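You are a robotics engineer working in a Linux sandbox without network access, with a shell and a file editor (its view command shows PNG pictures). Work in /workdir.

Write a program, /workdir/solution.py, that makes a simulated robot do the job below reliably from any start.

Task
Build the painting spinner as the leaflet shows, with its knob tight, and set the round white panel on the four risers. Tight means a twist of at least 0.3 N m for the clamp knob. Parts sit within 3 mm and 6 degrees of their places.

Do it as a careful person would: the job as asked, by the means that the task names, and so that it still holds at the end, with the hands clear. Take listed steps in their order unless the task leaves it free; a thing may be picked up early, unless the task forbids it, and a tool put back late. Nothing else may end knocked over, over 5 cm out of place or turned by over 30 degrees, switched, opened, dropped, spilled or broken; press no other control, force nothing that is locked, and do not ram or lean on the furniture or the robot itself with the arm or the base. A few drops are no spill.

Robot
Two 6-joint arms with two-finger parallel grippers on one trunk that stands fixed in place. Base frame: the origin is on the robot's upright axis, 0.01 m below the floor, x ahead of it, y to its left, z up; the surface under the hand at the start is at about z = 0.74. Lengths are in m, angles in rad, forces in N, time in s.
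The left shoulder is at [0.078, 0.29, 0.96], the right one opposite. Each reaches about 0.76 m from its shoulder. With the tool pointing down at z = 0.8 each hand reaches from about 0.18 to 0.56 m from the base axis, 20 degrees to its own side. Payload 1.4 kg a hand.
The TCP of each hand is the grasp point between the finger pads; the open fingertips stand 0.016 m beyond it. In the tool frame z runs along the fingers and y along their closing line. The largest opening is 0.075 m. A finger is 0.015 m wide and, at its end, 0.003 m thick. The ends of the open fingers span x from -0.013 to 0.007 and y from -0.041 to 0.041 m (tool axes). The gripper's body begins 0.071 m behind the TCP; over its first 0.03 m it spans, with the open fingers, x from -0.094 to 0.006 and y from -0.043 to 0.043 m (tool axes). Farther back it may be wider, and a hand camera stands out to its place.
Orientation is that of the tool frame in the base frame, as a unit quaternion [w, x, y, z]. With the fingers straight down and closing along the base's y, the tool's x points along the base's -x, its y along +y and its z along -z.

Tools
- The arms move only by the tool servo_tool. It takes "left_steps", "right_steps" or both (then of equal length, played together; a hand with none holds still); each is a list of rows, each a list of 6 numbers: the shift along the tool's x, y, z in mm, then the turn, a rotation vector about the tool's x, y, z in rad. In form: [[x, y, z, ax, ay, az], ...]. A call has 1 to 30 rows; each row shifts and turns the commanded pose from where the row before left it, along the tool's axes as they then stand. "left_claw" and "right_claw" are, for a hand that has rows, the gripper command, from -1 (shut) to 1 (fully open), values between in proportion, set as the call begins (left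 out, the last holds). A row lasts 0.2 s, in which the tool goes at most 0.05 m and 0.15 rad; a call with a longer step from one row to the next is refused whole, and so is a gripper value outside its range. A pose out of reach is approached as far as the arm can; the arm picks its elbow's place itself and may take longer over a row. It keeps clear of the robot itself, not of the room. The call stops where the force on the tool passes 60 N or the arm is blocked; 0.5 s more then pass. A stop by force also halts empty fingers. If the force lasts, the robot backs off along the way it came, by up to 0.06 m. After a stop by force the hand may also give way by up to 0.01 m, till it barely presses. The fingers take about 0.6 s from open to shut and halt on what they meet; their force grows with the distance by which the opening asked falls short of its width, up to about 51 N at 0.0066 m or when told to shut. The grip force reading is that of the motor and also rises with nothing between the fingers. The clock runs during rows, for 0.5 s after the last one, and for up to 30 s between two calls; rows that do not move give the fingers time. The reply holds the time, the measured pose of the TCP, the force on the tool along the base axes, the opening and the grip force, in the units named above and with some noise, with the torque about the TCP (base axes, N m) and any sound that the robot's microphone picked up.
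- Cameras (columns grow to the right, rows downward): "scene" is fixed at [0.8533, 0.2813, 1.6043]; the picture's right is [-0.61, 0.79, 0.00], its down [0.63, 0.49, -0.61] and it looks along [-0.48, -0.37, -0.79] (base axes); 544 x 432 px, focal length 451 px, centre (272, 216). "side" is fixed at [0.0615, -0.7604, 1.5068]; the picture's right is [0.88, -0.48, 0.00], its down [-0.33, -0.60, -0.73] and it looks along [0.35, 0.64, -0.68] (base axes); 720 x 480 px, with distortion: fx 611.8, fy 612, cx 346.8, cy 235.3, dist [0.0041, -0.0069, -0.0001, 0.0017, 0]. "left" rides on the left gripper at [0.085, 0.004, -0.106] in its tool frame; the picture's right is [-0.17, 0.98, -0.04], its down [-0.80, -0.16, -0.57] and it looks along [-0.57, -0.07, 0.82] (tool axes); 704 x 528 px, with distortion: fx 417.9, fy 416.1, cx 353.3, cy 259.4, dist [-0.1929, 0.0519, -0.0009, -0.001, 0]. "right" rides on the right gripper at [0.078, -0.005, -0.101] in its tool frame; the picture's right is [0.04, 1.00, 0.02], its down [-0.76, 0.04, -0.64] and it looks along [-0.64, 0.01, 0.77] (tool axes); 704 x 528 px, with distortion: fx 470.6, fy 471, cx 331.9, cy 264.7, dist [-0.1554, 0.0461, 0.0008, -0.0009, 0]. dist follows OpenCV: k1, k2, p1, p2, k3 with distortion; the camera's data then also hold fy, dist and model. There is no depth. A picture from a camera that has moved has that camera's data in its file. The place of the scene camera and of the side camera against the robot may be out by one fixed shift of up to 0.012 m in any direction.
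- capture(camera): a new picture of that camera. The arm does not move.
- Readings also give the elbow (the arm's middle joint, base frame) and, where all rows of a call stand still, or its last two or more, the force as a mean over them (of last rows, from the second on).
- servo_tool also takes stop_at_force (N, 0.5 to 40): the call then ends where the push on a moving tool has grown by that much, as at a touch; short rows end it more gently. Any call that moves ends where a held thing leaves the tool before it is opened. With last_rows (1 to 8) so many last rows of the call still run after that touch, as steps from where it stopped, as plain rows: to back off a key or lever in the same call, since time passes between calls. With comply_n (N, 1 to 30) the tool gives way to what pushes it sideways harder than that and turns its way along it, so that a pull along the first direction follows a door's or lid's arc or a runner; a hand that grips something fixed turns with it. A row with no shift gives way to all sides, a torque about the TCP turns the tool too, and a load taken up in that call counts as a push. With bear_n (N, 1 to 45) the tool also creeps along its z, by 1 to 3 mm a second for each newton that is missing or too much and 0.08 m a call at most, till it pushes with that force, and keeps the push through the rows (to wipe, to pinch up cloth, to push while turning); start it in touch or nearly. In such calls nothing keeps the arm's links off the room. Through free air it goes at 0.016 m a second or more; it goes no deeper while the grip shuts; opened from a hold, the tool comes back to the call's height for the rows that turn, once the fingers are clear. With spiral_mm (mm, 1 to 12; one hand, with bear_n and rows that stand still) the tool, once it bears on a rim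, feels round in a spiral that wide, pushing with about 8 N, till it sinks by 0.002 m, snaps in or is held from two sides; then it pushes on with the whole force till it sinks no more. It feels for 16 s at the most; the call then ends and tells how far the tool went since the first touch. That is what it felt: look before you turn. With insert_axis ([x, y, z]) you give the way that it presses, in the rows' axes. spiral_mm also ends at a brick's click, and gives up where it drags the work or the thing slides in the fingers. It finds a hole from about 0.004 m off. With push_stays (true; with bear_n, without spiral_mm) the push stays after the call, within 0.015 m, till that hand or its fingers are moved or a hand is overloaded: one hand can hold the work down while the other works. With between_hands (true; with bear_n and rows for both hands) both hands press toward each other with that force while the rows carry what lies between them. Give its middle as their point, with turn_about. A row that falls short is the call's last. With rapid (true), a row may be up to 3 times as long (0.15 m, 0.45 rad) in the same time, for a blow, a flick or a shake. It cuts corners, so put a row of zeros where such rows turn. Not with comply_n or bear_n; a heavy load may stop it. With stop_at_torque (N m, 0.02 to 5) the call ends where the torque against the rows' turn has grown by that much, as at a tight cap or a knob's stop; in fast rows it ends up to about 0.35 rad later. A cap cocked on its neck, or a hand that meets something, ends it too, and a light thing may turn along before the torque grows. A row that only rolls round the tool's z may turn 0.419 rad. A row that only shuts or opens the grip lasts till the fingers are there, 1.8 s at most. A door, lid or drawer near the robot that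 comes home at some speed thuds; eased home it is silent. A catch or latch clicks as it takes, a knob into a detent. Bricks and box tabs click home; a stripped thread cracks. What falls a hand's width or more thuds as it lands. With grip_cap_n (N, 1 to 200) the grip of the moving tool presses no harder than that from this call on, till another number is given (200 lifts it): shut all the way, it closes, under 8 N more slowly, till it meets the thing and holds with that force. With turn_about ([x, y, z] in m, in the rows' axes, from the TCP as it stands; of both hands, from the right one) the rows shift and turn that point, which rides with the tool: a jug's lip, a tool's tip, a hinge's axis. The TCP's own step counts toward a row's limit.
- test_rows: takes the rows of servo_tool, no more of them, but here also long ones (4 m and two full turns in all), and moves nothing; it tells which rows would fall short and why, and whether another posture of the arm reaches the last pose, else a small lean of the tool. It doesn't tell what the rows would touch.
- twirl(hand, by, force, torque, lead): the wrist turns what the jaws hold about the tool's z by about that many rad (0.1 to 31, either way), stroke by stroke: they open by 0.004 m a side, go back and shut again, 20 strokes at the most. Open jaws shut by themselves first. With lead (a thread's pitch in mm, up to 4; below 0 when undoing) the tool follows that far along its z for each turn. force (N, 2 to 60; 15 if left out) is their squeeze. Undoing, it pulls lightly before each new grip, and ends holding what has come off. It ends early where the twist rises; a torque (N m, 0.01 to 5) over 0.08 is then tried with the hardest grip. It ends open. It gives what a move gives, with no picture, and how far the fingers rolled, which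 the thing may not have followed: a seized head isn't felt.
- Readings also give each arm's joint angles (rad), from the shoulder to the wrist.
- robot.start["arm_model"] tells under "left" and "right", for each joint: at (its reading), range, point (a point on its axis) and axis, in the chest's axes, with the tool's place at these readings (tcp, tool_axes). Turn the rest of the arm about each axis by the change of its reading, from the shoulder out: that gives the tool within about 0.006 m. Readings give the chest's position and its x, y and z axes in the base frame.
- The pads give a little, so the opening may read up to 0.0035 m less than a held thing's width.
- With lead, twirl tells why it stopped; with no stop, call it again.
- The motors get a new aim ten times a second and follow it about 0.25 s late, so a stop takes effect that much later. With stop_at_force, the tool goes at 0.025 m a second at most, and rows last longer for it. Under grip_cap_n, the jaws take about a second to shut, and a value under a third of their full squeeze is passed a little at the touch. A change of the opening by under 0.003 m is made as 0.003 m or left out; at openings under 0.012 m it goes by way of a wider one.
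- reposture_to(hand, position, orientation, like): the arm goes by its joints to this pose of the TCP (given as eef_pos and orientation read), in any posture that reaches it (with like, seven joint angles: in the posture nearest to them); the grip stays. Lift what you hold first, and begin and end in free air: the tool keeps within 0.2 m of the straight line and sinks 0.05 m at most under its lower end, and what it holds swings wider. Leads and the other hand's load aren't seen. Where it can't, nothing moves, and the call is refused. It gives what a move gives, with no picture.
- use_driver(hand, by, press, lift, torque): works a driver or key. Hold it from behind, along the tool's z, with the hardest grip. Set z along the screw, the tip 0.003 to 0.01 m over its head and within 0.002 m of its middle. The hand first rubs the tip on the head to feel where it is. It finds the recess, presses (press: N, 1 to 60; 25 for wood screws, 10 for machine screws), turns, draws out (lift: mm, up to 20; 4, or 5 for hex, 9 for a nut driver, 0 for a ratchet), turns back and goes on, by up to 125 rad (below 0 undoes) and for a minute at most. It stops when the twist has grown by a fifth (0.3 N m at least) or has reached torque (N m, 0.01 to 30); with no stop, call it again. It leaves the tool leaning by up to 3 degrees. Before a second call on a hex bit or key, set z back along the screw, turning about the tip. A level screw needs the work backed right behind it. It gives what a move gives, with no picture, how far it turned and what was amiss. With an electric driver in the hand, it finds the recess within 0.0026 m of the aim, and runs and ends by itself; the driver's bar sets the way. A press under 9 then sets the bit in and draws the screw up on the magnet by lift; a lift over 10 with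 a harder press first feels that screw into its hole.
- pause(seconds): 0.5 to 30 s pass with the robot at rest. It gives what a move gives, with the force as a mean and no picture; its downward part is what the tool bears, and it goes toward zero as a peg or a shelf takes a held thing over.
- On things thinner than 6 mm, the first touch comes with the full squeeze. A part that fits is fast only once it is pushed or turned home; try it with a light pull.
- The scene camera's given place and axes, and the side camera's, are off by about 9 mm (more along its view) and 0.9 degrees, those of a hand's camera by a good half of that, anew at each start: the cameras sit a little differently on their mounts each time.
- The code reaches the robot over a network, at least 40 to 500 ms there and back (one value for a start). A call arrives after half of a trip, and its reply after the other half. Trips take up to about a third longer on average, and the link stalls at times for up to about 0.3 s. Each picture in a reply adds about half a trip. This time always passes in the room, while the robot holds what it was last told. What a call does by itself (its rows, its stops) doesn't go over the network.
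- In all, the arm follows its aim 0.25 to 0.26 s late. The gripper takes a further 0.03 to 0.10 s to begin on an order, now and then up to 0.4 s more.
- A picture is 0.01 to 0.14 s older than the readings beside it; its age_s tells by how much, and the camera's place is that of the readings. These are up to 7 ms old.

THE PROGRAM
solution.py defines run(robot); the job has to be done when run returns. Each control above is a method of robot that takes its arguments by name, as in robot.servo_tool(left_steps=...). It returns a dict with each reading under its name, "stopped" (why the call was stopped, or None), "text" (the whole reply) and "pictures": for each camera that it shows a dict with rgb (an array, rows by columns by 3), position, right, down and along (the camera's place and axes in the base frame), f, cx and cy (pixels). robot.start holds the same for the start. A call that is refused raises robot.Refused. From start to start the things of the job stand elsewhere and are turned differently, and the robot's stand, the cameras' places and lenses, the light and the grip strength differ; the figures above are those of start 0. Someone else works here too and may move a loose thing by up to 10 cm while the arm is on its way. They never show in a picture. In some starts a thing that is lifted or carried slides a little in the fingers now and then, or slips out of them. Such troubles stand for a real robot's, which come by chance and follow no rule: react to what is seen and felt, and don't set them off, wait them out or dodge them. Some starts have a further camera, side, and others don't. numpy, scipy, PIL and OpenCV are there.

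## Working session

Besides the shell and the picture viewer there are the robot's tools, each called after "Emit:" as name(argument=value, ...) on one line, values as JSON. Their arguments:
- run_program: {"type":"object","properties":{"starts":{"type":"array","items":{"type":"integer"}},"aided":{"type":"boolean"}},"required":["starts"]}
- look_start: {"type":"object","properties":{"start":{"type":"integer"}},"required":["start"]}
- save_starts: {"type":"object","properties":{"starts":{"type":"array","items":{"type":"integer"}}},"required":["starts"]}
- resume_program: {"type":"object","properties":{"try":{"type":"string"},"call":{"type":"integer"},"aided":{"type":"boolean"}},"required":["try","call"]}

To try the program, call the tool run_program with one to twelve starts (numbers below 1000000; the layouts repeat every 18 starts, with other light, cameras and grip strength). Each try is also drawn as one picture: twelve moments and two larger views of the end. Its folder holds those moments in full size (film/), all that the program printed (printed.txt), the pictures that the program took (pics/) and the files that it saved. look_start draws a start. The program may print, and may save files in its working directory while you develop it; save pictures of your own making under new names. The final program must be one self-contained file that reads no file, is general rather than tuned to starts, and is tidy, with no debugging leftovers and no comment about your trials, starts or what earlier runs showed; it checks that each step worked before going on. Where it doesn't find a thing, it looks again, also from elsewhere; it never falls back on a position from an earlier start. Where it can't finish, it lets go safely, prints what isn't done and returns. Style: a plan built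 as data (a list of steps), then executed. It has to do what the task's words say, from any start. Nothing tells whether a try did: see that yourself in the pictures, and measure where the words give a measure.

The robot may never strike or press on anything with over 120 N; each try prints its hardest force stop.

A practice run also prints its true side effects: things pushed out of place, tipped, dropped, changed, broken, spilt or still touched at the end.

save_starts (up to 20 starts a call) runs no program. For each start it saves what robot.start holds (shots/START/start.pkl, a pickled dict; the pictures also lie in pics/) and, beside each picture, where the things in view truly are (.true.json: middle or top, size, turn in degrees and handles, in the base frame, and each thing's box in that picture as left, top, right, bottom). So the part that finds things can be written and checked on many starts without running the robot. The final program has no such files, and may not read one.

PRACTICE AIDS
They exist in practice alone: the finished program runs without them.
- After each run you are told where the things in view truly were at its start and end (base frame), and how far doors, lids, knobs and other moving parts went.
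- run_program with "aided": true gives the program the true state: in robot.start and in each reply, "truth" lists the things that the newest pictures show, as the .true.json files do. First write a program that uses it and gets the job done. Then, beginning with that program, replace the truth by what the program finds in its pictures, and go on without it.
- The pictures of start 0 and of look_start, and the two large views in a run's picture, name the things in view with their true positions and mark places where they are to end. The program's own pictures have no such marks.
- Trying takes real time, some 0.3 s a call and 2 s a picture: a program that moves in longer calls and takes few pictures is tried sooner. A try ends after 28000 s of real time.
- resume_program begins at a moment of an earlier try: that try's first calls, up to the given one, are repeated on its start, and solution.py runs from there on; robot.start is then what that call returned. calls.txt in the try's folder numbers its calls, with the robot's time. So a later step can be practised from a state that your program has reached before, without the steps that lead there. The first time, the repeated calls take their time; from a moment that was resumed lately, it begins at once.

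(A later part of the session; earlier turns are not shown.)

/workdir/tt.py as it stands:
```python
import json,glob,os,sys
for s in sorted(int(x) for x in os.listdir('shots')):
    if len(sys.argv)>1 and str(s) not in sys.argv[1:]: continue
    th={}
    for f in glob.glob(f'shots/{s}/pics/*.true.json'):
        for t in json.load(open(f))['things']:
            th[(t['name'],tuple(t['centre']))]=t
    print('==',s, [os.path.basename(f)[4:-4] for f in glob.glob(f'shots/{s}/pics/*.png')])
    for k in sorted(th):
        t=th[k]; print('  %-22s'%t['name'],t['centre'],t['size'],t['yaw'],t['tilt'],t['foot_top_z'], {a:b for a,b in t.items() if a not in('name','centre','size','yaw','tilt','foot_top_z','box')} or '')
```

View /tmp/scene0.png

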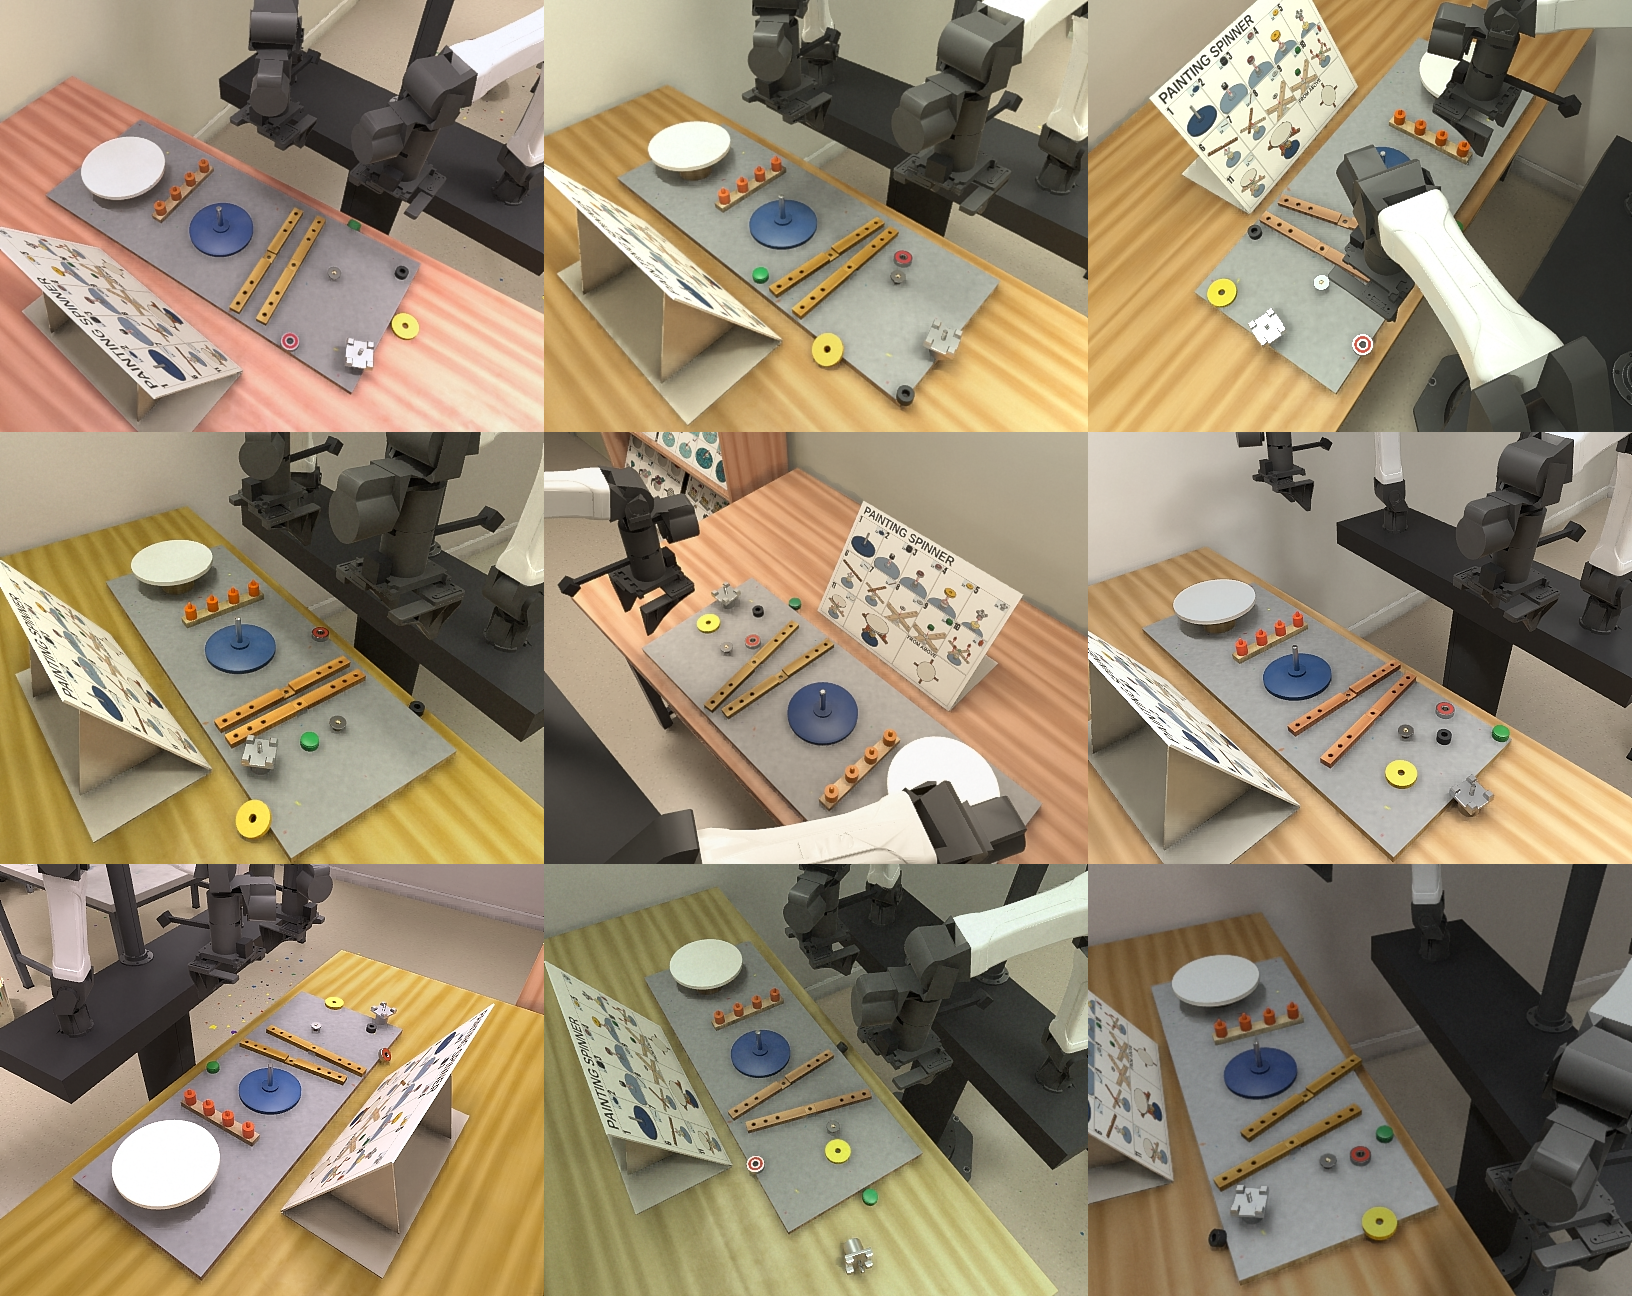

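```bash
cd /workdir; python3 tt.py 6 8 9 10 11 12 13 14 15 16 17 | grep -v -E "riser" | sed 's/  */ /g; s/, /,/g'
```

```text
== 6 ['scene','left','right','side']
 ball bearing [0.635,0.103,0.743] [0.035,0.035,0.011] -57.0 45 [0.721,0.765] 
 clamp knob [0.305,-0.157,0.749] [0.03,0.03,0.016] -161.0 0 [0.741,0.757] 
 drip shield [0.436,0.243,0.746] [0.052,0.052,0.009] -17.0 0 [0.741,0.751] 
 round painting panel [0.417,-0.446,0.798] [0.185,0.185,0.011] -71.0 0 [0.793,0.804] 
 spacer collar [0.569,0.182,0.749] [0.026,0.026,0.015] 20.0 0 [0.741,0.756] 
 spinner arm [0.45,-0.04,0.748] [0.279,0.022,0.013] -179.0 0 [0.741,0.754] 
 spinner arm [0.479,0.026,0.748] [0.279,0.022,0.013] -7.0 180 [0.741,0.754] 
 spinner foot [0.457,-0.152,0.782] [0.139,0.139,0.082] -95.0 0 [0.741,0.823] 
 spinner hub [0.577,0.236,0.77] [0.048,0.048,0.058] 156.0 0 [0.741,0.799] 
 spinner work board [0.448,-0.152,0.76] [0.799,0.316,0.066] -95.0 0 [0.727,0.793] 
 wide washer [0.443,0.109,0.756] [0.028,0.028,0.003] -116.0 0 [0.754,0.757] 
== 8 ['scene','left','right','side']
 ball bearing [0.641,0.129,0.754] [0.035,0.035,0.011] 103.0 0 [0.748,0.759] 
 clamp knob [0.476,0.293,0.741] [0.03,0.03,0.016] -155.0 0 [0.733,0.749] 
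 drip shield [0.484,0.183,0.753] [0.052,0.052,0.009] -170.0 0 [0.748,0.757] 
 round painting panel [0.514,-0.423,0.805] [0.185,0.185,0.011] -100.0 0 [0.799,0.81] 
 spacer collar [0.328,-0.051,0.748] [0.026,0.026,0.015] 131.0 46 [0.73,0.766] 
 spinner arm [0.485,0.07,0.755] [0.278,0.022,0.013] 169.0 180 [0.748,0.761] 
 spinner arm [0.502,-0.021,0.755] [0.278,0.022,0.013] -171.0 0 [0.748,0.761] 
 spinner foot [0.508,-0.125,0.789] [0.139,0.139,0.081] -89.0 0 [0.748,0.83] 
 spinner hub [0.562,0.378,0.757] [0.048,0.048,0.057] -13.0 76 [0.726,0.787] 
 spinner work board [0.499,-0.125,0.766] [0.796,0.315,0.066] -89.0 0 [0.733,0.799] 
 wide washer [0.465,0.133,0.763] [0.028,0.028,0.003] 95.0 0 [0.761,0.764] 
== 9 ['scene','left','right','side']
 ball bearing [0.39,0.114,0.755] [0.038,0.038,0.012] -4.0 0 [0.749,0.761] 
 clamp knob [0.331,0.082,0.758] [0.032,0.032,0.017] -149.0 0 [0.749,0.766] 
 drip shield [0.408,0.252,0.754] [0.055,0.055,0.01] -153.0 0 [0.749,0.759] 
 round painting panel [0.536,-0.454,0.81] [0.198,0.198,0.012] -43.0 0 [0.804,0.816] 
 spacer collar [0.654,0.186,0.749] [0.028,0.028,0.016] -92.0 46 [0.732,0.766] 
 spinner arm [0.439,-0.067,0.756] [0.297,0.024,0.014] -154.0 0 [0.749,0.763] 
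 spinner arm [0.496,0.047,0.756] [0.297,0.024,0.014] -163.0 180 [0.749,0.763] 
 spinner hub [0.593,0.164,0.78] [0.051,0.051,0.061] -24.0 0 [0.749,0.811] 
 wide washer [0.448,0.111,0.765] [0.03,0.03,0.003] 83.0 0 [0.763,0.766] 
== 10 ['scene','left','right','side']
 ball bearing [0.29,0.184,0.753] [0.037,0.037,0.012] 63.0 0 [0.747,0.759] 
 clamp knob [0.584,0.33,0.755] [0.031,0.031,0.017] -176.0 0 [0.747,0.763] 
 drip shield [0.377,0.372,0.747] [0.055,0.055,0.01] -143.0 25 [0.727,0.768] 
 round painting panel [0.494,-0.345,0.806] [0.195,0.195,0.012] 31.0 0 [0.801,0.812] 
 spacer collar [0.511,0.194,0.755] [0.027,0.027,0.016] -106.0 0 [0.747,0.762] 
 spinner arm [0.445,0.088,0.754] [0.292,0.023,0.014] 178.0 0 [0.747,0.761] 
 spinner arm [0.464,0.149,0.754] [0.292,0.023,0.014] 174.0 180 [0.747,0.761] 
 spinner foot [0.469,-0.056,0.79] [0.146,0.146,0.086] -89.0 0 [0.747,0.833] 
 spinner hub [0.348,0.256,0.777] [0.051,0.051,0.06] 48.0 0 [0.747,0.807] 
 spinner work board [0.46,-0.056,0.766] [0.838,0.332,0.069] -89.0 0 [0.731,0.801] 
 wide washer [0.424,0.217,0.762] [0.029,0.029,0.003] -110.0 0 [0.761,0.763] 
== 11 ['scene','left','right','side']
 ball bearing [0.427,0.232,0.744] [0.036,0.036,0.011] -151.0 0 [0.739,0.75] 
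 clamp knob [0.362,0.236,0.747] [0.03,0.03,0.016] 145.0 0 [0.739,0.755] 
 drip shield [0.542,0.341,0.738] [0.053,0.053,0.009] 85.0 23 [0.723,0.754] 
 round painting panel [0.516,-0.347,0.797] [0.189,0.189,0.011] -170.0 0 [0.791,0.802] 
 spacer collar [0.355,-0.119,0.746] [0.027,0.027,0.015] 135.0 0 [0.739,0.754] 
 spinner arm [0.46,0.129,0.745] [0.285,0.023,0.013] 19.0 180 [0.739,0.752] 
 spinner arm [0.469,0.044,0.745] [0.285,0.023,0.013] -169.0 0 [0.739,0.752] 
 spinner foot [0.492,-0.08,0.78] [0.142,0.142,0.084] -90.0 0 [0.739,0.822] 
 spinner hub [0.378,-0.034,0.768] [0.049,0.049,0.059] 121.0 0 [0.739,0.798] 
 spinner work board [0.482,-0.08,0.757] [0.816,0.323,0.067] -90.0 0 [0.723,0.791] 
 wide washer [0.456,0.185,0.753] [0.028,0.028,0.003] 89.0 0 [0.752,0.755] 
== 12 ['scene','left','right','side']
 ball bearing [0.638,0.329,0.746] [0.036,0.036,0.011] -24.0 0 [0.74,0.751] 
 clamp knob [0.502,0.199,0.763] [0.03,0.03,0.016] -45.0 0 [0.755,0.771] 
 drip shield [0.414,0.188,0.755] [0.053,0.053,0.009] 143.0 25 [0.736,0.775] 
 round painting panel [0.555,-0.345,0.812] [0.187,0.187,0.011] -82.0 0 [0.807,0.818] 
 spacer collar [0.717,0.229,0.763] [0.026,0.026,0.015] -59.0 0 [0.755,0.77] 
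 spinner arm [0.561,0.116,0.762] [0.281,0.023,0.013] 174.0 180 [0.755,0.768] 
 spinner arm [0.586,0.024,0.762] [0.281,0.023,0.013] -14.0 0 [0.755,0.768] 
 spinner hub [0.47,0.259,0.784] [0.049,0.049,0.058] 178.0 0 [0.755,0.813] 
 wide washer [0.557,0.176,0.77] [0.028,0.028,0.003] -98.0 0 [0.768,0.771] 
== 13 ['scene','left','right','side']
 ball bearing [0.364,0.192,0.752] [0.036,0.036,0.011] -24.0 0 [0.746,0.757] 
 clamp knob [0.332,0.162,0.747] [0.031,0.031,0.016] -140.0 43 [0.726,0.767] 
 drip shield [0.524,0.241,0.751] [0.054,0.054,0.01] -128.0 0 [0.746,0.755] 
 round painting panel [0.517,-0.347,0.804] [0.191,0.191,0.011] -6.0 0 [0.798,0.81] 
 spacer collar [0.428,0.268,0.753] [0.027,0.027,0.015] -120.0 0 [0.746,0.761] 
 spinner arm [0.465,0.082,0.752] [0.287,0.023,0.013] 174.0 0 [0.746,0.759] 
 spinner arm [0.505,0.125,0.752] [0.287,0.023,0.013] 178.0 180 [0.746,0.759] 
 spinner foot [0.508,-0.071,0.788] [0.143,0.143,0.084] -92.0 0 [0.746,0.83] 
 spinner hub [0.483,0.322,0.775] [0.05,0.05,0.059] 159.0 0 [0.746,0.805] 
 spinner work board [0.499,-0.07,0.764] [0.822,0.325,0.068] -92.0 0 [0.731,0.798] 
 wide washer [0.477,0.198,0.761] [0.029,0.029,0.003] -99.0 0 [0.759,0.762] 
== 14 ['scene','left','right','side']
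 ball bearing [0.365,0.231,0.755] [0.036,0.036,0.011] 94.0 0 [0.749,0.761] 
 clamp knob [0.518,0.37,0.749] [0.03,0.03,0.016] -175.0 90 [0.728,0.77] 
 drip shield [0.405,0.308,0.754] [0.053,0.053,0.009] -123.0 0 [0.749,0.759] 
 round painting panel [0.533,-0.346,0.807] [0.188,0.188,0.011] 66.0 0 [0.801,0.813] 
 spacer collar [0.269,0.346,0.747] [0.026,0.026,0.015] -156.0 90 [0.732,0.763] 
 spinner arm [0.436,0.143,0.756] [0.283,0.023,0.013] -178.0 180 [0.749,0.763] 
 spinner arm [0.455,0.057,0.756] [0.283,0.023,0.013] -174.0 0 [0.749,0.763] 
 spinner foot [0.482,-0.06,0.791] [0.142,0.142,0.083] -85.0 0 [0.749,0.833] 
 spinner hub [0.547,0.216,0.779] [0.049,0.049,0.059] 21.0 0 [0.749,0.808] 
 spinner work board [0.473,-0.061,0.768] [0.812,0.321,0.067] -85.0 0 [0.734,0.801] 
 wide washer [0.42,0.199,0.764] [0.028,0.028,0.003] 91.0 0 [0.763,0.766] 
== 15 ['scene','left','right','side']
 ball bearing [0.312,0.32,0.746] [0.036,0.036,0.011] 77.0 0 [0.74,0.752] 
 clamp knob [0.318,0.198,0.748] [0.03,0.03,0.016] -90.0 0 [0.74,0.756] 
 drip shield [0.605,0.19,0.745] [0.053,0.053,0.009] -93.0 0 [0.74,0.75] 
 round painting panel [0.493,-0.359,0.798] [0.188,0.188,0.011] -52.0 0 [0.792,0.804] 
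 spacer collar [0.415,0.151,0.748] [0.026,0.026,0.015] -91.0 0 [0.74,0.755] 
 spinner arm [0.453,0.111,0.747] [0.283,0.023,0.013] -168.0 180 [0.74,0.753] 
 spinner arm [0.476,0.056,0.747] [0.283,0.023,0.013] -172.0 0 [0.74,0.754] 
 spinner foot [0.473,-0.081,0.782] [0.142,0.142,0.083] -91.0 0 [0.74,0.823] 
 spinner hub [0.576,0.274,0.77] [0.049,0.049,0.058] -92.0 0 [0.74,0.799] 
 spinner work board [0.464,-0.08,0.759] [0.811,0.321,0.067] -91.0 0 [0.725,0.792] 
 wide washer [0.437,0.184,0.755] [0.028,0.028,0.003] -105.0 0 [0.754,0.756] 
== 16 ['scene','left','right','side']
 ball bearing [0.389,0.068,0.742] [0.036,0.036,0.011] 109.0 0 [0.736,0.747] 
 clamp knob [0.431,-0.1,0.744] [0.03,0.03,0.016] 67.0 0 [0.736,0.752] 
 drip shield [0.357,-0.106,0.741] [0.053,0.053,0.009] -93.0 0 [0.736,0.746] 
 round painting panel [0.488,-0.538,0.794] [0.188,0.188,0.011] -92.0 0 [0.788,0.799] 
 spacer collar [0.566,0.07,0.744] [0.026,0.026,0.015] -163.0 0 [0.736,0.751] 
 spinner arm [0.5,-0.038,0.743] [0.283,0.023,0.013] -180.0 180 [0.736,0.749] 
 spinner arm [0.608,0.186,0.732] [0.283,0.023,0.013] -5.0 90 [0.721,0.744] 
 spinner foot [0.508,-0.229,0.778] [0.141,0.141,0.083] -94.0 0 [0.736,0.819] 
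 spinner hub [0.552,-0.095,0.765] [0.049,0.049,0.058] 15.0 0 [0.736,0.795] 
 spinner work board [0.498,-0.229,0.755] [0.811,0.32,0.067] -94.0 0 [0.721,0.788] 
 wide washer [0.49,0.037,0.751] [0.028,0.028,0.003] 101.0 0 [0.749,0.752] 
== 17 ['scene','left','right','side']
 ball bearing [0.36,0.182,0.754] [0.038,0.038,0.012] 142.0 0 [0.748,0.76] 
 clamp knob [0.486,0.088,0.756] [0.032,0.032,0.017] -176.0 0 [0.748,0.765] 
 drip shield [0.461,0.226,0.753] [0.056,0.056,0.01] -146.0 0 [0.748,0.758] 
 round painting panel [0.39,-0.501,0.809] [0.199,0.199,0.012] 152.0 0 [0.803,0.815] 
 spacer collar [0.576,0.122,0.756] [0.028,0.028,0.016] 119.0 0 [0.748,0.764] 
 spinner arm [0.44,0.004,0.755] [0.299,0.024,0.014] 174.0 180 [0.748,0.762] 
 spinner arm [0.441,-0.075,0.755] [0.299,0.024,0.014] 162.0 0 [0.748,0.762] 
 spinner foot [0.427,-0.2,0.792] [0.15,0.15,0.088] -96.0 0 [0.748,0.836] 
 spinner hub [0.573,0.047,0.779] [0.052,0.052,0.062] -93.0 0 [0.748,0.81] 
 spinner leaflet [0.718,-0.232,0.867] [0.428,0.196,0.27] -91.0 0 [0.732,1.002] 
 spinner work board [0.417,-0.199,0.767] [0.858,0.339,0.071] -96.0 0 [0.732,0.803] 
 wide washer [0.418,0.082,0.763] [0.03,0.03,0.003] -90.0 0 [0.762,0.765] 
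```

View /tmp/scene1.png

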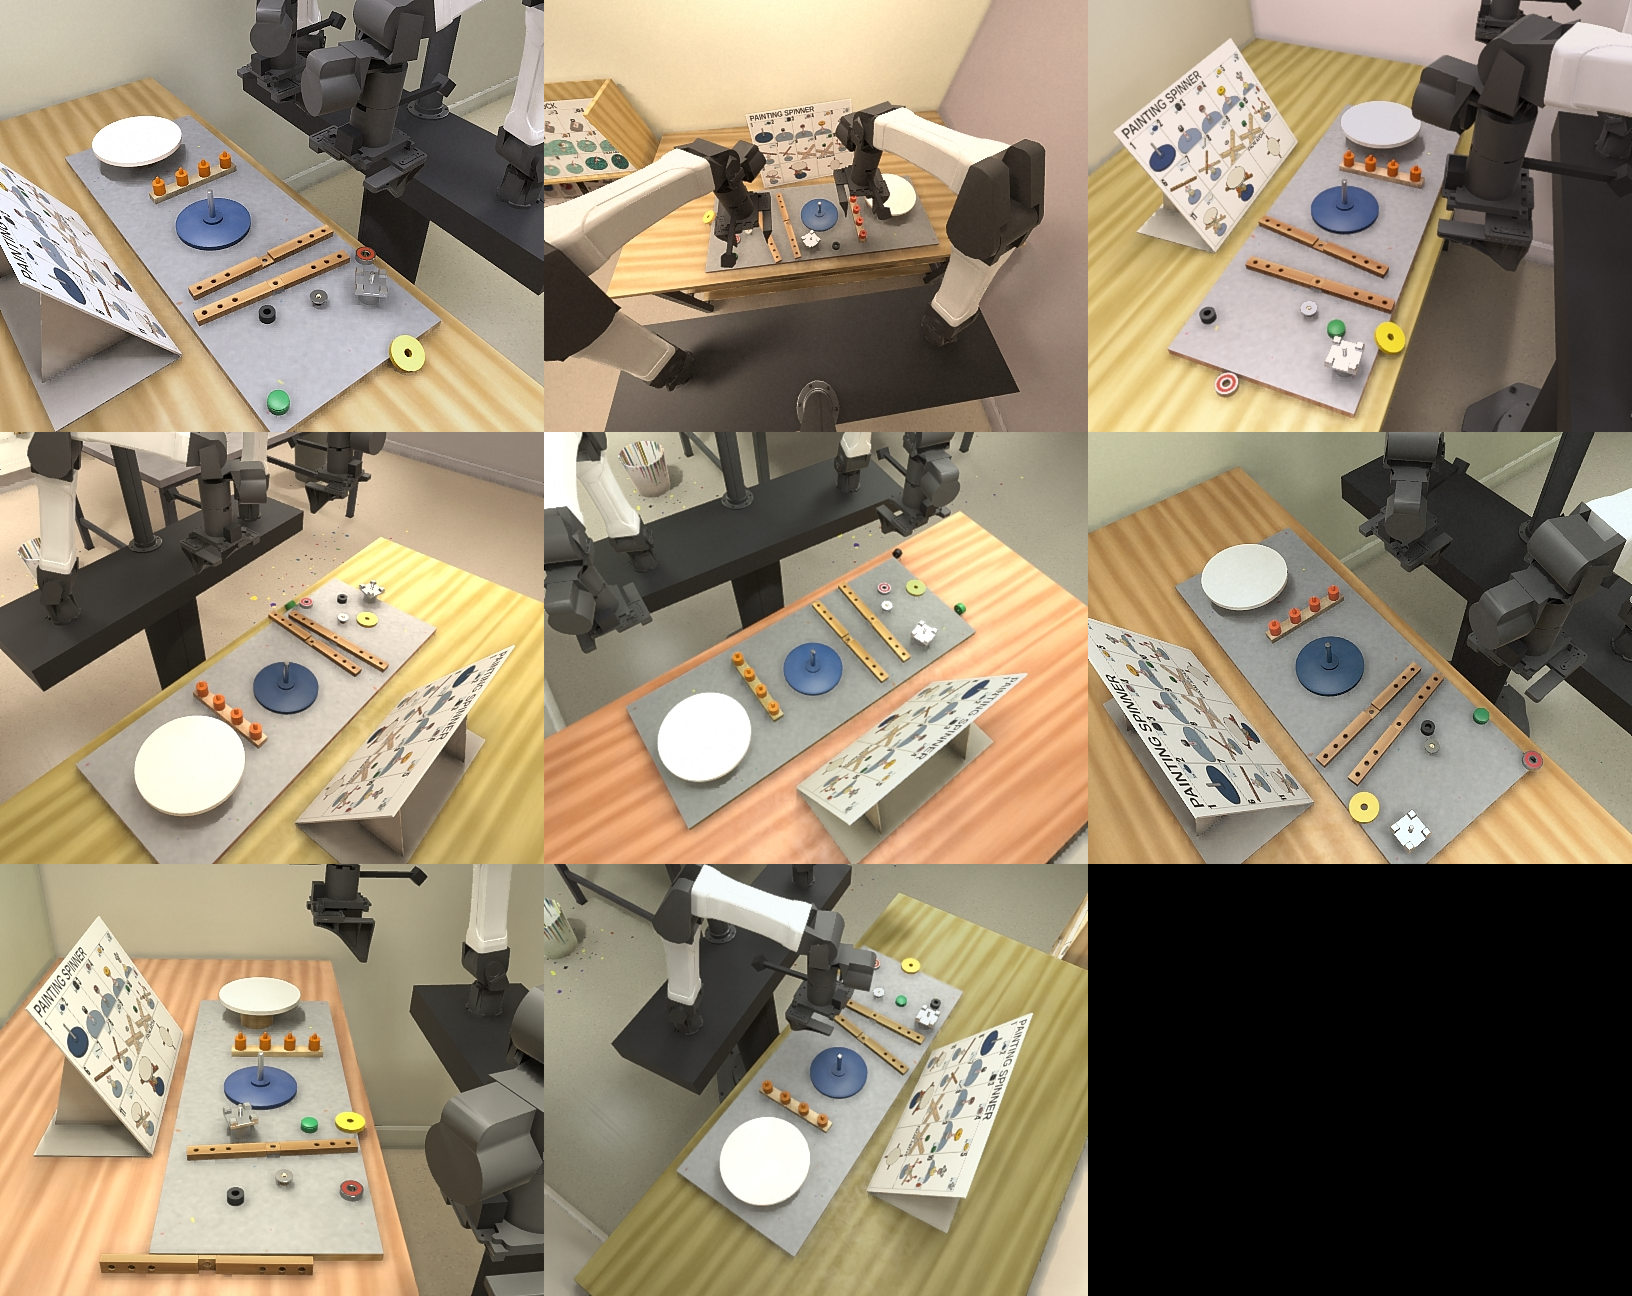

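```bash
mkdir -p /workdir/dev && cd /workdir && cat > dev/lib0.py <<'E'
import numpy as np, pickle, time, os, cv2
from scipy.spatial.transform import Rotation as Rot
def rq(q): return Rot.from_quat([q[1],q[2],q[3],q[0]]).as_matrix()
def rv(v): return Rot.from_rotvec(v).as_matrix()
def vr(R): return Rot.from_matrix(R).as_rotvec()
DOWN=np.diag([-1.,1,-1])
def down(yaw=0,pitch=0): return rv([0,0,np.radians(yaw)])@rv([0,-np.radians(pitch),0])@DOWN
class X:
    def __init__(s,robot):
        s.r=robot; s.last=robot.start; s.log=[('start',None,robot.start)]
        s.cmd={h:s.pose(h) for h in('left','right')}
    def pose(s,h): return np.array(s.last[h+'_eef_pos']),rq(s.last[h+'_orientation'])
    def call(s,name,**k):
        t=time.time(); r=getattr(s.r,name)(**k); s.dt=time.time()-t
        if 'left_eef_pos' in r: s.last=r
        s.log.append((name,k,r)); return r
    def rows(s,a,b,step=.04,n=None):
        d=vr(a[1].T@b[1])
        n=n or max(1,int(np.ceil(max(np.linalg.norm(b[0]-a[0])/step,np.linalg.norm(d)/.13))))
        out=[]
        for i in range(n):
            R=a[1]@rv(d*i/n)
            out.append([float(x) for x in np.r_[R.T@(b[0]-a[0])/n*1000,d/n]])
        return out
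    def go(s,h,p,R=None,claw=None,step=.04,hold=0,**k):
        R=s.cmd[h][1] if R is None else R
        p=np.array(p,float)
        rows=s.rows(s.cmd[h],(p,R),step)+[[0]*6]*hold
        k[h+'_steps']=rows
        if claw is not None: k[h+'_claw']=claw
        r=s.call('servo_tool',**k); s.cmd[h]=(p,R)
        m=s.pose(h)
        print(h,'t',r['time_s'],'cmd',p.round(4),'err mm',((m[0]-p)*1000).round(1),'deg',np.degrees(vr(m[1]@R.T)).round(2),'F',r[h+'_ft_force'],'w',r[h+'_width'],r['stopped'],list(r['pictures']),'%.1fs'%s.dt)
        return r
    def cap(s,c): return s.call('capture',camera=c)
    def save(s,n='log.pkl'): pickle.dump(s.log,open(n,'wb'))
E
cat dev/lib0.py > solution.py; cat >> solution.py <<'E'
def run(robot):
    x=X(robot)
    print(os.getcwd(), [a for a in dir(robot) if not a.startswith('_')])
    r=x.go('right',x.cmd['right'][0]); print(r['text']); print(r.keys())
    x.go('right',x.cmd['right'][0])
    x.go('right',x.cmd['right'][0])
    x.go('right',[.50,-.14,1.0],down(0,18))
    r=x.cap('right'); print(r['text'],r.keys(),x.dt)
    x.go('right',[.57,-.05,.99],down(0,18)); x.cap('right')
    x.go('right',[.58,-.22,.99],down(0,18)); x.cap('right')
    x.go('right',[.58,-.15,.90],down(0,22)); x.cap('right')
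    x.go('right',[.60,-.26,.92],down(0,25)); x.cap('right')
    x.go('right',[.464,-.158,.90],down(0,0)); x.cap('right')
    for i in range(3): x.go('right',x.cmd['right'][0])
    for i in range(6): x.go('right',x.cmd['right'][0]+[.001,0,0])
    for i in range(6): x.go('right',x.cmd['right'][0]+[-.001,0,0])
    for i in range(5): x.go('right',x.cmd['right'][0]+[0,.001,0])
    for i in range(5): x.go('right',x.cmd['right'][0]+[0,-.001,0])
    x.go('right',[.484,-.158,.865],down(0,0)); x.cap('right')
    print(robot.test_rows(right_steps=[[-400,0,0,0,0,0]]))
    x.save()
E
```

```text
(no output)
```

Emit:
run_program(starts=[0], aided=true)

```text
start 0: the program ran to its end; ended at 36 s after 43 calls; force stops 0; side effects: none; picture: runs/002_start0/film.png
truly, at the start (base frame, m): spacer collar middle [0.31, 0.21, 0.762], turned -139.0 degrees; ball bearing middle [0.575, 0.118, 0.761], turned -116.0 degrees; drip shield middle [0.402, 0.273, 0.745], turned -113.0 degrees; spinner hub middle [0.524, 0.235, 0.784], turned -151.0 degrees; wide washer middle [0.403, 0.102, 0.77], turned -97.0 degrees; spinner arm middle [0.454, -0.03, 0.762], turned -170.0 degrees; spinner arm middle [0.44, 0.025, 0.762], turned -170.0 degrees; panel riser middle [0.363, -0.305, 0.783], turned -17.0 degrees; panel riser middle [0.415, -0.3, 0.783], turned 21.0 degrees; panel riser middle [0.467, -0.295, 0.783], turned 154.0 degrees; panel riser middle [0.519, -0.291, 0.783], turned -67.0 degrees; round painting panel middle [0.501, -0.424, 0.813], turned -15.0 degrees; clamp knob middle [0.263, 0.065, 0.756], turned 131.0 degrees; spinner foot middle [0.464, -0.158, 0.796], turned -85.0 degrees; spinner work board middle [0.455, -0.159, 0.773], turned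 -85.0 degrees
truly, at the end (base frame, m): spacer collar middle [0.31, 0.21, 0.762], turned -139.0 degrees; ball bearing middle [0.575, 0.118, 0.761], turned -116.0 degrees; drip shield middle [0.402, 0.273, 0.745], turned -113.0 degrees; spinner hub middle [0.524, 0.235, 0.784], turned -151.0 degrees; wide washer middle [0.403, 0.102, 0.77], turned -97.0 degrees; spinner arm middle [0.454, -0.03, 0.762], turned -170.0 degrees; spinner arm middle [0.44, 0.025, 0.762], turned -170.0 degrees; panel riser middle [0.363, -0.305, 0.783], turned -17.0 degrees; panel riser middle [0.415, -0.3, 0.783], turned 21.0 degrees; panel riser middle [0.467, -0.295, 0.783], turned 154.0 degrees; panel riser middle [0.519, -0.291, 0.783], turned -67.0 degrees; round painting panel middle [0.501, -0.424, 0.813], turned -15.0 degrees; clamp knob middle [0.263, 0.065, 0.756], turned 131.0 degrees; spinner foot middle [0.464, -0.158, 0.796], turned -85.0 degrees; spinner work board middle [0.455, -0.159, 0.773], turned -85.0 degrees; spinner leaflet middle [0.761, -0.13, 0.872], turned -91.0 degrees
t': 'row 1 (row 1: joint 4 at its end (1 is at the shoulder); short by 0.299 m and 0.0 rad; no clear posture reaches the last pose from here)', 'truth': [{'name': 'spacer collar', 'centre': [0.31, 0.21, 0.762], 'size': [0.026, 0.026, 0.015], 'yaw': -139.0, 'tilt': 0, 'foot_top_z': [0.755, 0.77]}, {'name': 'ball bearing', 'centre': [0.575, 0.118, 0.761], 'size': [0.036, 0.036, 0.011], 'yaw': -116.0, 'tilt': 0, 'foot_top_z': [0.755, 0.766]}, {'name': 'drip shield', 'centre': [0.402, 0.273, 0.745], 'size': [0.053, 0.053, 0.009], 'yaw': -113.0, 'tilt': 0, 'foot_top_z': [0.74, 0.749]}, {'name': 'spinner hub', 'centre': [0.524, 0.235, 0.784], 'size': [0.049, 0.049, 0.059], 'yaw': -151.0, 'tilt':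 0, 'foot_top_z': [0.755, 0.813]}, {'name': 'wide washer', 'centre': [0.403, 0.102, 0.77], 'size': [0.028, 0.028, 0.003], 'yaw': -97.0, 'tilt': 0, 'foot_top_z': [0.768, 0.771]}, {'name': 'spinner arm', 'centre': [0.454, -0.03, 0.762], 'size': [0.283, 0.023, 0.013], 'yaw': -170.0, 'tilt': 0, 'foot_top_z': [0.755, 0.768]}, {'name': 'spinner arm', 'centre': [0.44, 0.025, 0.762], 'size': [0.283, 0.023, 0.013], 'yaw': -170.0, 'tilt': 180, 'foot_top_z': [0.755, 0.768]}, {'name': 'panel riser', 'centre': [0.363, -0.305, 0.783], 'size': [0.025, 0.025, 0.048], 'yaw': -17.0, 'tilt': 0, 'foot_top_z': [0.759, 0.807]}, {'name': 'panel riser', 'centre': [0.415, -0.3, 0.783], 'size': [0.025, 0.025, 0.048], 'yaw': 21.0, 'tilt': 0, 'foot_top_z': [0.759, 0.807]}, {'name': 'panel riser', 'centre': [0.467, -0.295, 0.783], 'size': [0.025, 0.025, 0.048], 'yaw': 154.0, 'tilt': 0, 'foot_top_z': [0.759, 0.807]}, {'name': 'panel riser', 'centre': [0.519, -0.291, 0.783], 'size': [0.025, 0.025, 0.048], 'yaw': -67.0, 'tilt': 0, 'foot_top_z': [0.759, 0.807]}, {'name': 'round painting panel', 'centre': [0.501, -0.424, 0.813], 'size': [0.189, 0.189, 0.011], 'yaw': -15.0, 'tilt': 0, 'foot_top_z': [0.807, 0.818]}, {'name': 'clamp knob', 'centre': [0.263, 0.065, 0.756], 'size': [0.03, 0.03, 0.016], 'yaw': 131.0, 'tilt': 44, 'foot_top_z': [0.735, 0.777]}, {'name': 'spinner foot', 'centre': [0.464, -0.158, 0.796], 'size': [0.142, 0.142, 0.083], 'yaw': -85.0, 'tilt': 0, 'foot_top_z': [0.755, 0.838]}, {'name': 'spinner work board', 'centre': [0.455, -0.159, 0.773], 'size': [0.813, 0.321, 0.067], 'yaw': -85.0, 'tilt': 0, 'foot_top_z': [0.74, 0.807]}, {'name': 'spinner leaflet', 'centre': [0.761, -0.13, 0.872], 'size': [0.42, 0.193, 0.265], 'yaw': -91.0, 'tilt': 0, 'foot_top_z': [0.74, 1.005]}], 'pictures': {}}
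```

```bash
cd /workdir; ls -R runs/002_start0 | head -60; cut -c1-260 runs/002_start0/printed.txt; head -5 runs/002_start0/calls.txt
```

```text
runs/002_start0:
calls.txt
film
film.png
log.pkl
pics
printed.txt
solution.py

runs/002_start0/film:
00_0s.png
01_5s.png
02_5s.png
03_11s.png
04_16s.png
05_16s.png
06_21s.png
07_21s.png
08_26s.png
09_32s.png
10_32s.png
11_36s.png

runs/002_start0/pics:
000_left.json
000_left.png
000_right.json
000_right.png
000_scene.json
000_scene.png
000_side.json
000_side.png
005_right.json
005_right.png
008_right.json
008_right.png
010_right.json
010_right.png
012_right.json
012_right.png
014_right.json
014_right.png
017_right.json
017_right.png
048_right.json
048_right.png
/workdir/runs/002_start0 ['Refused', 'start']
right t 0.8 cmd [ 0.3166 -0.1081  0.9747] err mm [0.  0.  0.1] deg [0. 0. 0.] F [0.5, 0.0, 0.6] w 0.0749 None [] 0.4s
time_s: 0.8
left_eef_pos: [0.3006, 0.1454, 0.9745]
left_orientation: [0.001, 0.003, 1.0, 0.001]
left_ft_force: [-0.3, 0.2, -0.6]
left_mean force: [-0.76, 0.15, -0.39]
left_moment: [0.03, -0.03, 0.01]
left_width: 0.0749
left_grasp_force: 0.0
left_joint angles: [0.499, 0.197, 0.0, 1.63, 1.314, 1.573, 0.494]
left_elbow: [0.1228, 0.266, 1.2191]
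right_eef_pos: [0.3166, -0.1081, 0.9748]
right_orientation: [0.002, -0.003, 1.0, -0.002]
right_ft_force: [0.5, 0.0, 0.6]
right_mean force: [-0.49, -0.33, -0.09]
right_moment: [0.01, -0.02, -0.02]
right_width: 0.0749
right_grasp_force: 0.0
right_joint angles: [0.571, 0.325, 0.0, 1.466, 1.349, 1.576, 0.565]
right_elbow: [0.148, -0.2439, 1.21]
right joints allow a turn about the tool's z of: [1.396, -2.793]
chest position: [0.0, -0.0, 0.9601]
chest axes: [[1.0, 0.0, 0.0], [0.0, 1.0, 0.0], [0.0, 0.0, 1.0]]
dict_keys(['stopped', 'text', 'time_s', 'left_eef_pos', 'left_orientation', 'left_ft_force', 'left_mean force', 'left_moment', 'left_width', 'left_grasp_force', 'left_joint angles', 'left_elbow', 'right_eef_pos', 'right_orientation', 'right_ft_force', 'right_m
right t 1.7 cmd [ 0.3166 -0.1081  0.9747] err mm [0.  0.  0.1] deg [0. 0. 0.] F [-0.4, -0.3, -0.3] w 0.0749 None [] 0.4s
right t 2.6 cmd [ 0.3166 -0.1081  0.9747] err mm [0.  0.  0.1] deg [0. 0. 0.] F [0.0, 0.0, -0.4] w 0.0749 None [] 0.4s
right t 4.4 cmd [ 0.5  -0.14  1.  ] err mm [-2.5  1.8  0.2] deg [ 0.41  0.17 -0.4 ] F [-1.3, -0.8, 1.0] w 0.0749 None [] 0.8s
taken dict_keys(['stopped', 'text', 'taken', 'truth', 'pictures']) 0.8052265644073486
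right t 5.5 cmd [ 0.57 -0.05  0.99] err mm [-58.5 -74.3   6.7] deg [ 0.32 -0.19  0.17] F [-1.8, -0.5, -0.7] w 0.0749 None [] 0.4s
right t 7.4 cmd [ 0.58 -0.22  0.99] err mm [-61.8 -76.7   5.4] deg [-0.06  0.28 -0.36] F [2.4, -0.1, 0.9] w 0.0749 None [] 0.8s
right t 8.9 cmd [ 0.58 -0.15  0.9 ] err mm [-63.5 -75.3   5.7] deg [0.2  0.1  0.16] F [2.7, 0.1, 0.0] w 0.0749 None [] 0.6s
right t 10.4 cmd [ 0.6  -0.26  0.92] err mm [-61.  -78.5   7.8] deg [-0.15 -0.07 -0.39] F [1.8, -0.4, 0.4] w 0.0749 None [] 0.6s
right t 12.4 cmd [ 0.464 -0.158  0.9  ] err mm [-59.2 -78.2   7. ] deg [ 0.11 -0.46  0.34] F [1.7, -0.3, -0.4] w 0.0749 None [] 0.8s
right t 13.5 cmd [ 0.464 -0.158  0.9  ] err mm [-59.9 -78.    6.8] deg [ 0.11 -0.34  0.34] F [0.6, 0.1, 0.3] w 0.0749 None [] 0.4s
right t 14.4 cmd [ 0.464 -0.158  0.9  ] err mm [-59.9 -78.    6.8] deg [ 0.11 -0.34  0.34] F [1.5, 0.5, 0.3] w 0.0749 None [] 0.4s
right t 15.2 cmd [ 0.464 -0.158  0.9  ] err mm [-59.9 -78.    6.8] deg [ 0.11 -0.34  0.34] F [1.7, 0.3, 0.2] w 0.0749 None [] 0.4s
right t 16.1 cmd [ 0.465 -0.158  0.9  ] err mm [-60.8 -78.    6.6] deg [ 0.11 -0.34  0.34] F [-0.1, -0.2, -0.3] w 0.0749 None [] 0.4s
right t 17.0 cmd [ 0.466 -0.158  0.9  ] err mm [-62.  -77.    6.7] deg [ 0.11 -0.34  0.34] F [-1.3, -1.3, 0.2] w 0.0749 None [] 0.5s
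right t 17.8 cmd [ 0.467 -0.158  0.9  ] err mm [-61.3 -77.1   6.8] deg [ 0.11 -0.46  0.23] F [-2.5, -0.5, -0.2] w 0.0749 None [] 0.4s
right t 18.7 cmd [ 0.468 -0.158  0.9  ] err mm [-60.7 -76.5   7.3] deg [ 0.11 -0.46  0.23] F [-2.7, -0.5, -0.9] w 0.0749 None [] 0.4s
right t 19.6 cmd [ 0.469 -0.158  0.9  ] err mm [-59.6 -76.5   7.9] deg [ 0.11 -0.57  0.11] F [-1.0, 0.0, -0.4] w 0.0749 None [] 0.4s
right t 20.4 cmd [ 0.47  -0.158  0.9  ] err mm [-60.3 -76.4   7.4] deg [ 0.11 -0.46  0.11] F [-0.9, 0.1, -0.3] w 0.0749 None [] 0.4s
right t 21.3 cmd [ 0.469 -0.158  0.9  ] err mm [-60.4 -76.    6.7] deg [ 0.11 -0.46  0.23] F [1.1, 0.2, 0.3] w 0.0749 None [] 0.4s
right t 22.2 cmd [ 0.468 -0.158  0.9  ] err mm [-60.8 -75.7   6. ] deg [ 0.11 -0.23  0.23] F [1.3, -0.2, 0.5] w 0.0749 None [] 0.6s
right t 23.0 cmd [ 0.467 -0.158  0.9  ] err mm [-59.8 -75.7   5.9] deg [ 0.11 -0.23  0.23] F [1.5, 0.8, -0.2] w 0.0749 None [] 0.4s
right t 23.9 cmd [ 0.466 -0.158  0.9  ] err mm [-60.9 -75.3   5.7] deg [ 0.11 -0.11  0.23] F [1.2, 0.4, -0.4] w 0.0749 None [] 0.4s
right t 24.8 cmd [ 0.465 -0.158  0.9  ] err mm [-60.6 -75.6   6.4] deg [ 0.11 -0.11  0.23] F [1.7, 0.5, 0.8] w 0.0749 None [] 0.4s
right t 25.6 cmd [ 0.464 -0.158  0.9  ] err mm [-60.2 -75.8   6.7] deg [ 0.11 -0.11  0.23] F [1.1, 0.8, 0.6] w 0.0749 None [] 0.4s
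right t 26.5 cmd [ 0.464 -0.157  0.9  ] err mm [-61.3 -76.1   7. ] deg [ 0.11 -0.11  0.23] F [-0.1, -1.1, 0.4] w 0.0749 None [] 0.4s
right t 27.4 cmd [ 0.464 -0.156  0.9  ] err mm [-61.3 -76.8   6.9] deg [ 0.11 -0.11  0.23] F [0.3, 0.3, -0.2] w 0.0749 None [] 0.5s
right t 28.2 cmd [ 0.464 -0.155  0.9  ] err mm [-61.7 -75.6   6.9] deg [ 0.11 -0.11  0.23] F [-0.8, -0.5, 0.5] w 0.0749 None [] 0.4s
right t 29.1 cmd [ 0.464 -0.154  0.9  ] err mm [-61.2 -76.4   6.5] deg [ 0.11 -0.34  0.23] F [-0.3, -0.1, 0.6] w 0.0749 None [] 0.4s
right t 30.0 cmd [ 0.464 -0.153  0.9  ] err mm [-61.1 -76.5   6.7] deg [ 0.11 -0.34  0.23] F [-0.2, 1.3, 0.5] w 0.0749 None [] 0.4s
right t 30.8 cmd [ 0.464 -0.154  0.9  ] err mm [-61.1 -75.5   6.7] deg [ 0.11 -0.34  0.23] F [-0.4, -0.7, 0.2] w 0.0749 None [] 0.4s
right t 31.7 cmd [ 0.464 -0.155  0.9  ] err mm [-61.  -75.4   6.5] deg [ 0.11 -0.34  0.11] F [-0.6, 0.0, -0.3] w 0.0749 None [] 0.4s
right t 32.6 cmd [ 0.464 -0.156  0.9  ] err mm [-60.8 -75.    6.5] deg [ 0.11 -0.23  0.  ] F [0.1, 0.2, -1.0] w 0.0749 None [] 0.5s
right t 33.5 cmd [ 0.464 -0.157  0.9  ] err mm [-60.5 -75.7   6.5] deg [ 0.11 -0.34 -0.23] F [0.3, -0.2, -0.7] w 0.0749 None [] 0.4s
right t 34.3 cmd [ 0.464 -0.158  0.9  ] err mm [-60.9 -75.4   6.5] deg [ 0.11 -0.23 -0.23] F [1.5, -0.3, 0.1] w 0.0749 None [] 0.4s
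right t 35.4 cmd [ 0.484 -0.158  0.865] err mm [-61.5 -73.1   6.4] deg [ 0.11 -0.11 -0.23] F [-2.3, -0.6, 0.4] w 0.0749 None [] 0.5s
{'stopped': None, 'text': 'right hand would fall short: row 1 (row 1: joint 4 at its end (1 is at the shoulder); short by 0.299 m and 0.0 rad; no clear posture reaches the last pose from here)', 'right hand would fall short': 'row 1 (row 1: joint 4 at its end 
1 0.8 s servo_tool
2 1.7 s servo_tool
3 2.6 s servo_tool
4 4.4 s servo_tool
5 4.5 s capture
```

```bash
cd /workdir; python3 -c "
import pickle
L=pickle.load(open('runs/002_start0/log.pkl','rb'))
print(L[6][1]); print(L[6][2]['text']); print(list(L[6][2].keys()))
"; python3 -c "
from PIL import Image
W=Image.new('RGB',(704*2,528*2))
for i,n in enumerate(['005','008','010','012']):
    W.paste(Image.open(f'runs/002_start0/pics/{n}_right.png').rotate(180),(704*(i%2),528*(i//2)))
W.save('/tmp/a.png')"
```

```text
{'right_steps': [[-21.16126206563708, 30.000000000000004, 10.38058492306595, 0.0, 0.0, 0.0], [-21.16126206563708, 30.000000000000004, 10.38058492306595, 0.0, 0.0, 0.0], [-21.16126206563708, 30.000000000000004, 10.38058492306595, 0.0, 0.0, 0.0]]}
time_s: 5.5
left_eef_pos: [0.3007, 0.1454, 0.9745]
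left_orientation: [0.001, 0.003, 1.0, 0.001]
left_ft_force: [0.8, -0.2, -0.2]
left_moment: [0.03, 0.01, 0.01]
left_width: 0.0749
left_grasp_force: 0.0
left_joint angles: [0.499, 0.197, 0.0, 1.63, 1.314, 1.573, 0.494]
left_elbow: [0.1228, 0.266, 1.2191]
right_eef_pos: [0.5115, -0.1243, 0.9967]
right_orientation: [0.158, -0.001, 0.987, 0.003]
right_ft_force: [-1.8, -0.5, -0.7]
right_moment: [0.03, 0.01, 0.02]
right_width: 0.0749
right_grasp_force: 0.1
right_joint angles: [0.377, 0.944, 0.0, 0.353, 1.548, 1.681, 0.36]
right_elbow: [0.2768, -0.214, 1.1152]
right hand out of reach, approached as far as the arm can: row 1 (row 1: joint 4 at its end (1 is at the shoulder); short by 0.021 m and 0.0 rad)
right joints allow a turn about the tool's z of: [1.745, -0.175]
chest position: [0.0, -0.0, 0.9601]
chest axes: [[1.0, 0.0, 0.0], [0.0, 1.0, 0.0], [0.0, 0.0, 1.0]]
['stopped', 'text', 'time_s', 'left_eef_pos', 'left_orientation', 'left_ft_force', 'left_moment', 'left_width', 'left_grasp_force', 'left_joint angles', 'left_elbow', 'right_eef_pos', 'right_orientation', 'right_ft_force', 'right_moment', 'right_width', 'right_grasp_force', 'right_joint angles', 'right_elbow', 'right hand out of reach, approached as far as the arm can', "right joints allow a turn about the tool's z of", 'chest position', 'chest axes', 'truth', 'pictures']
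```

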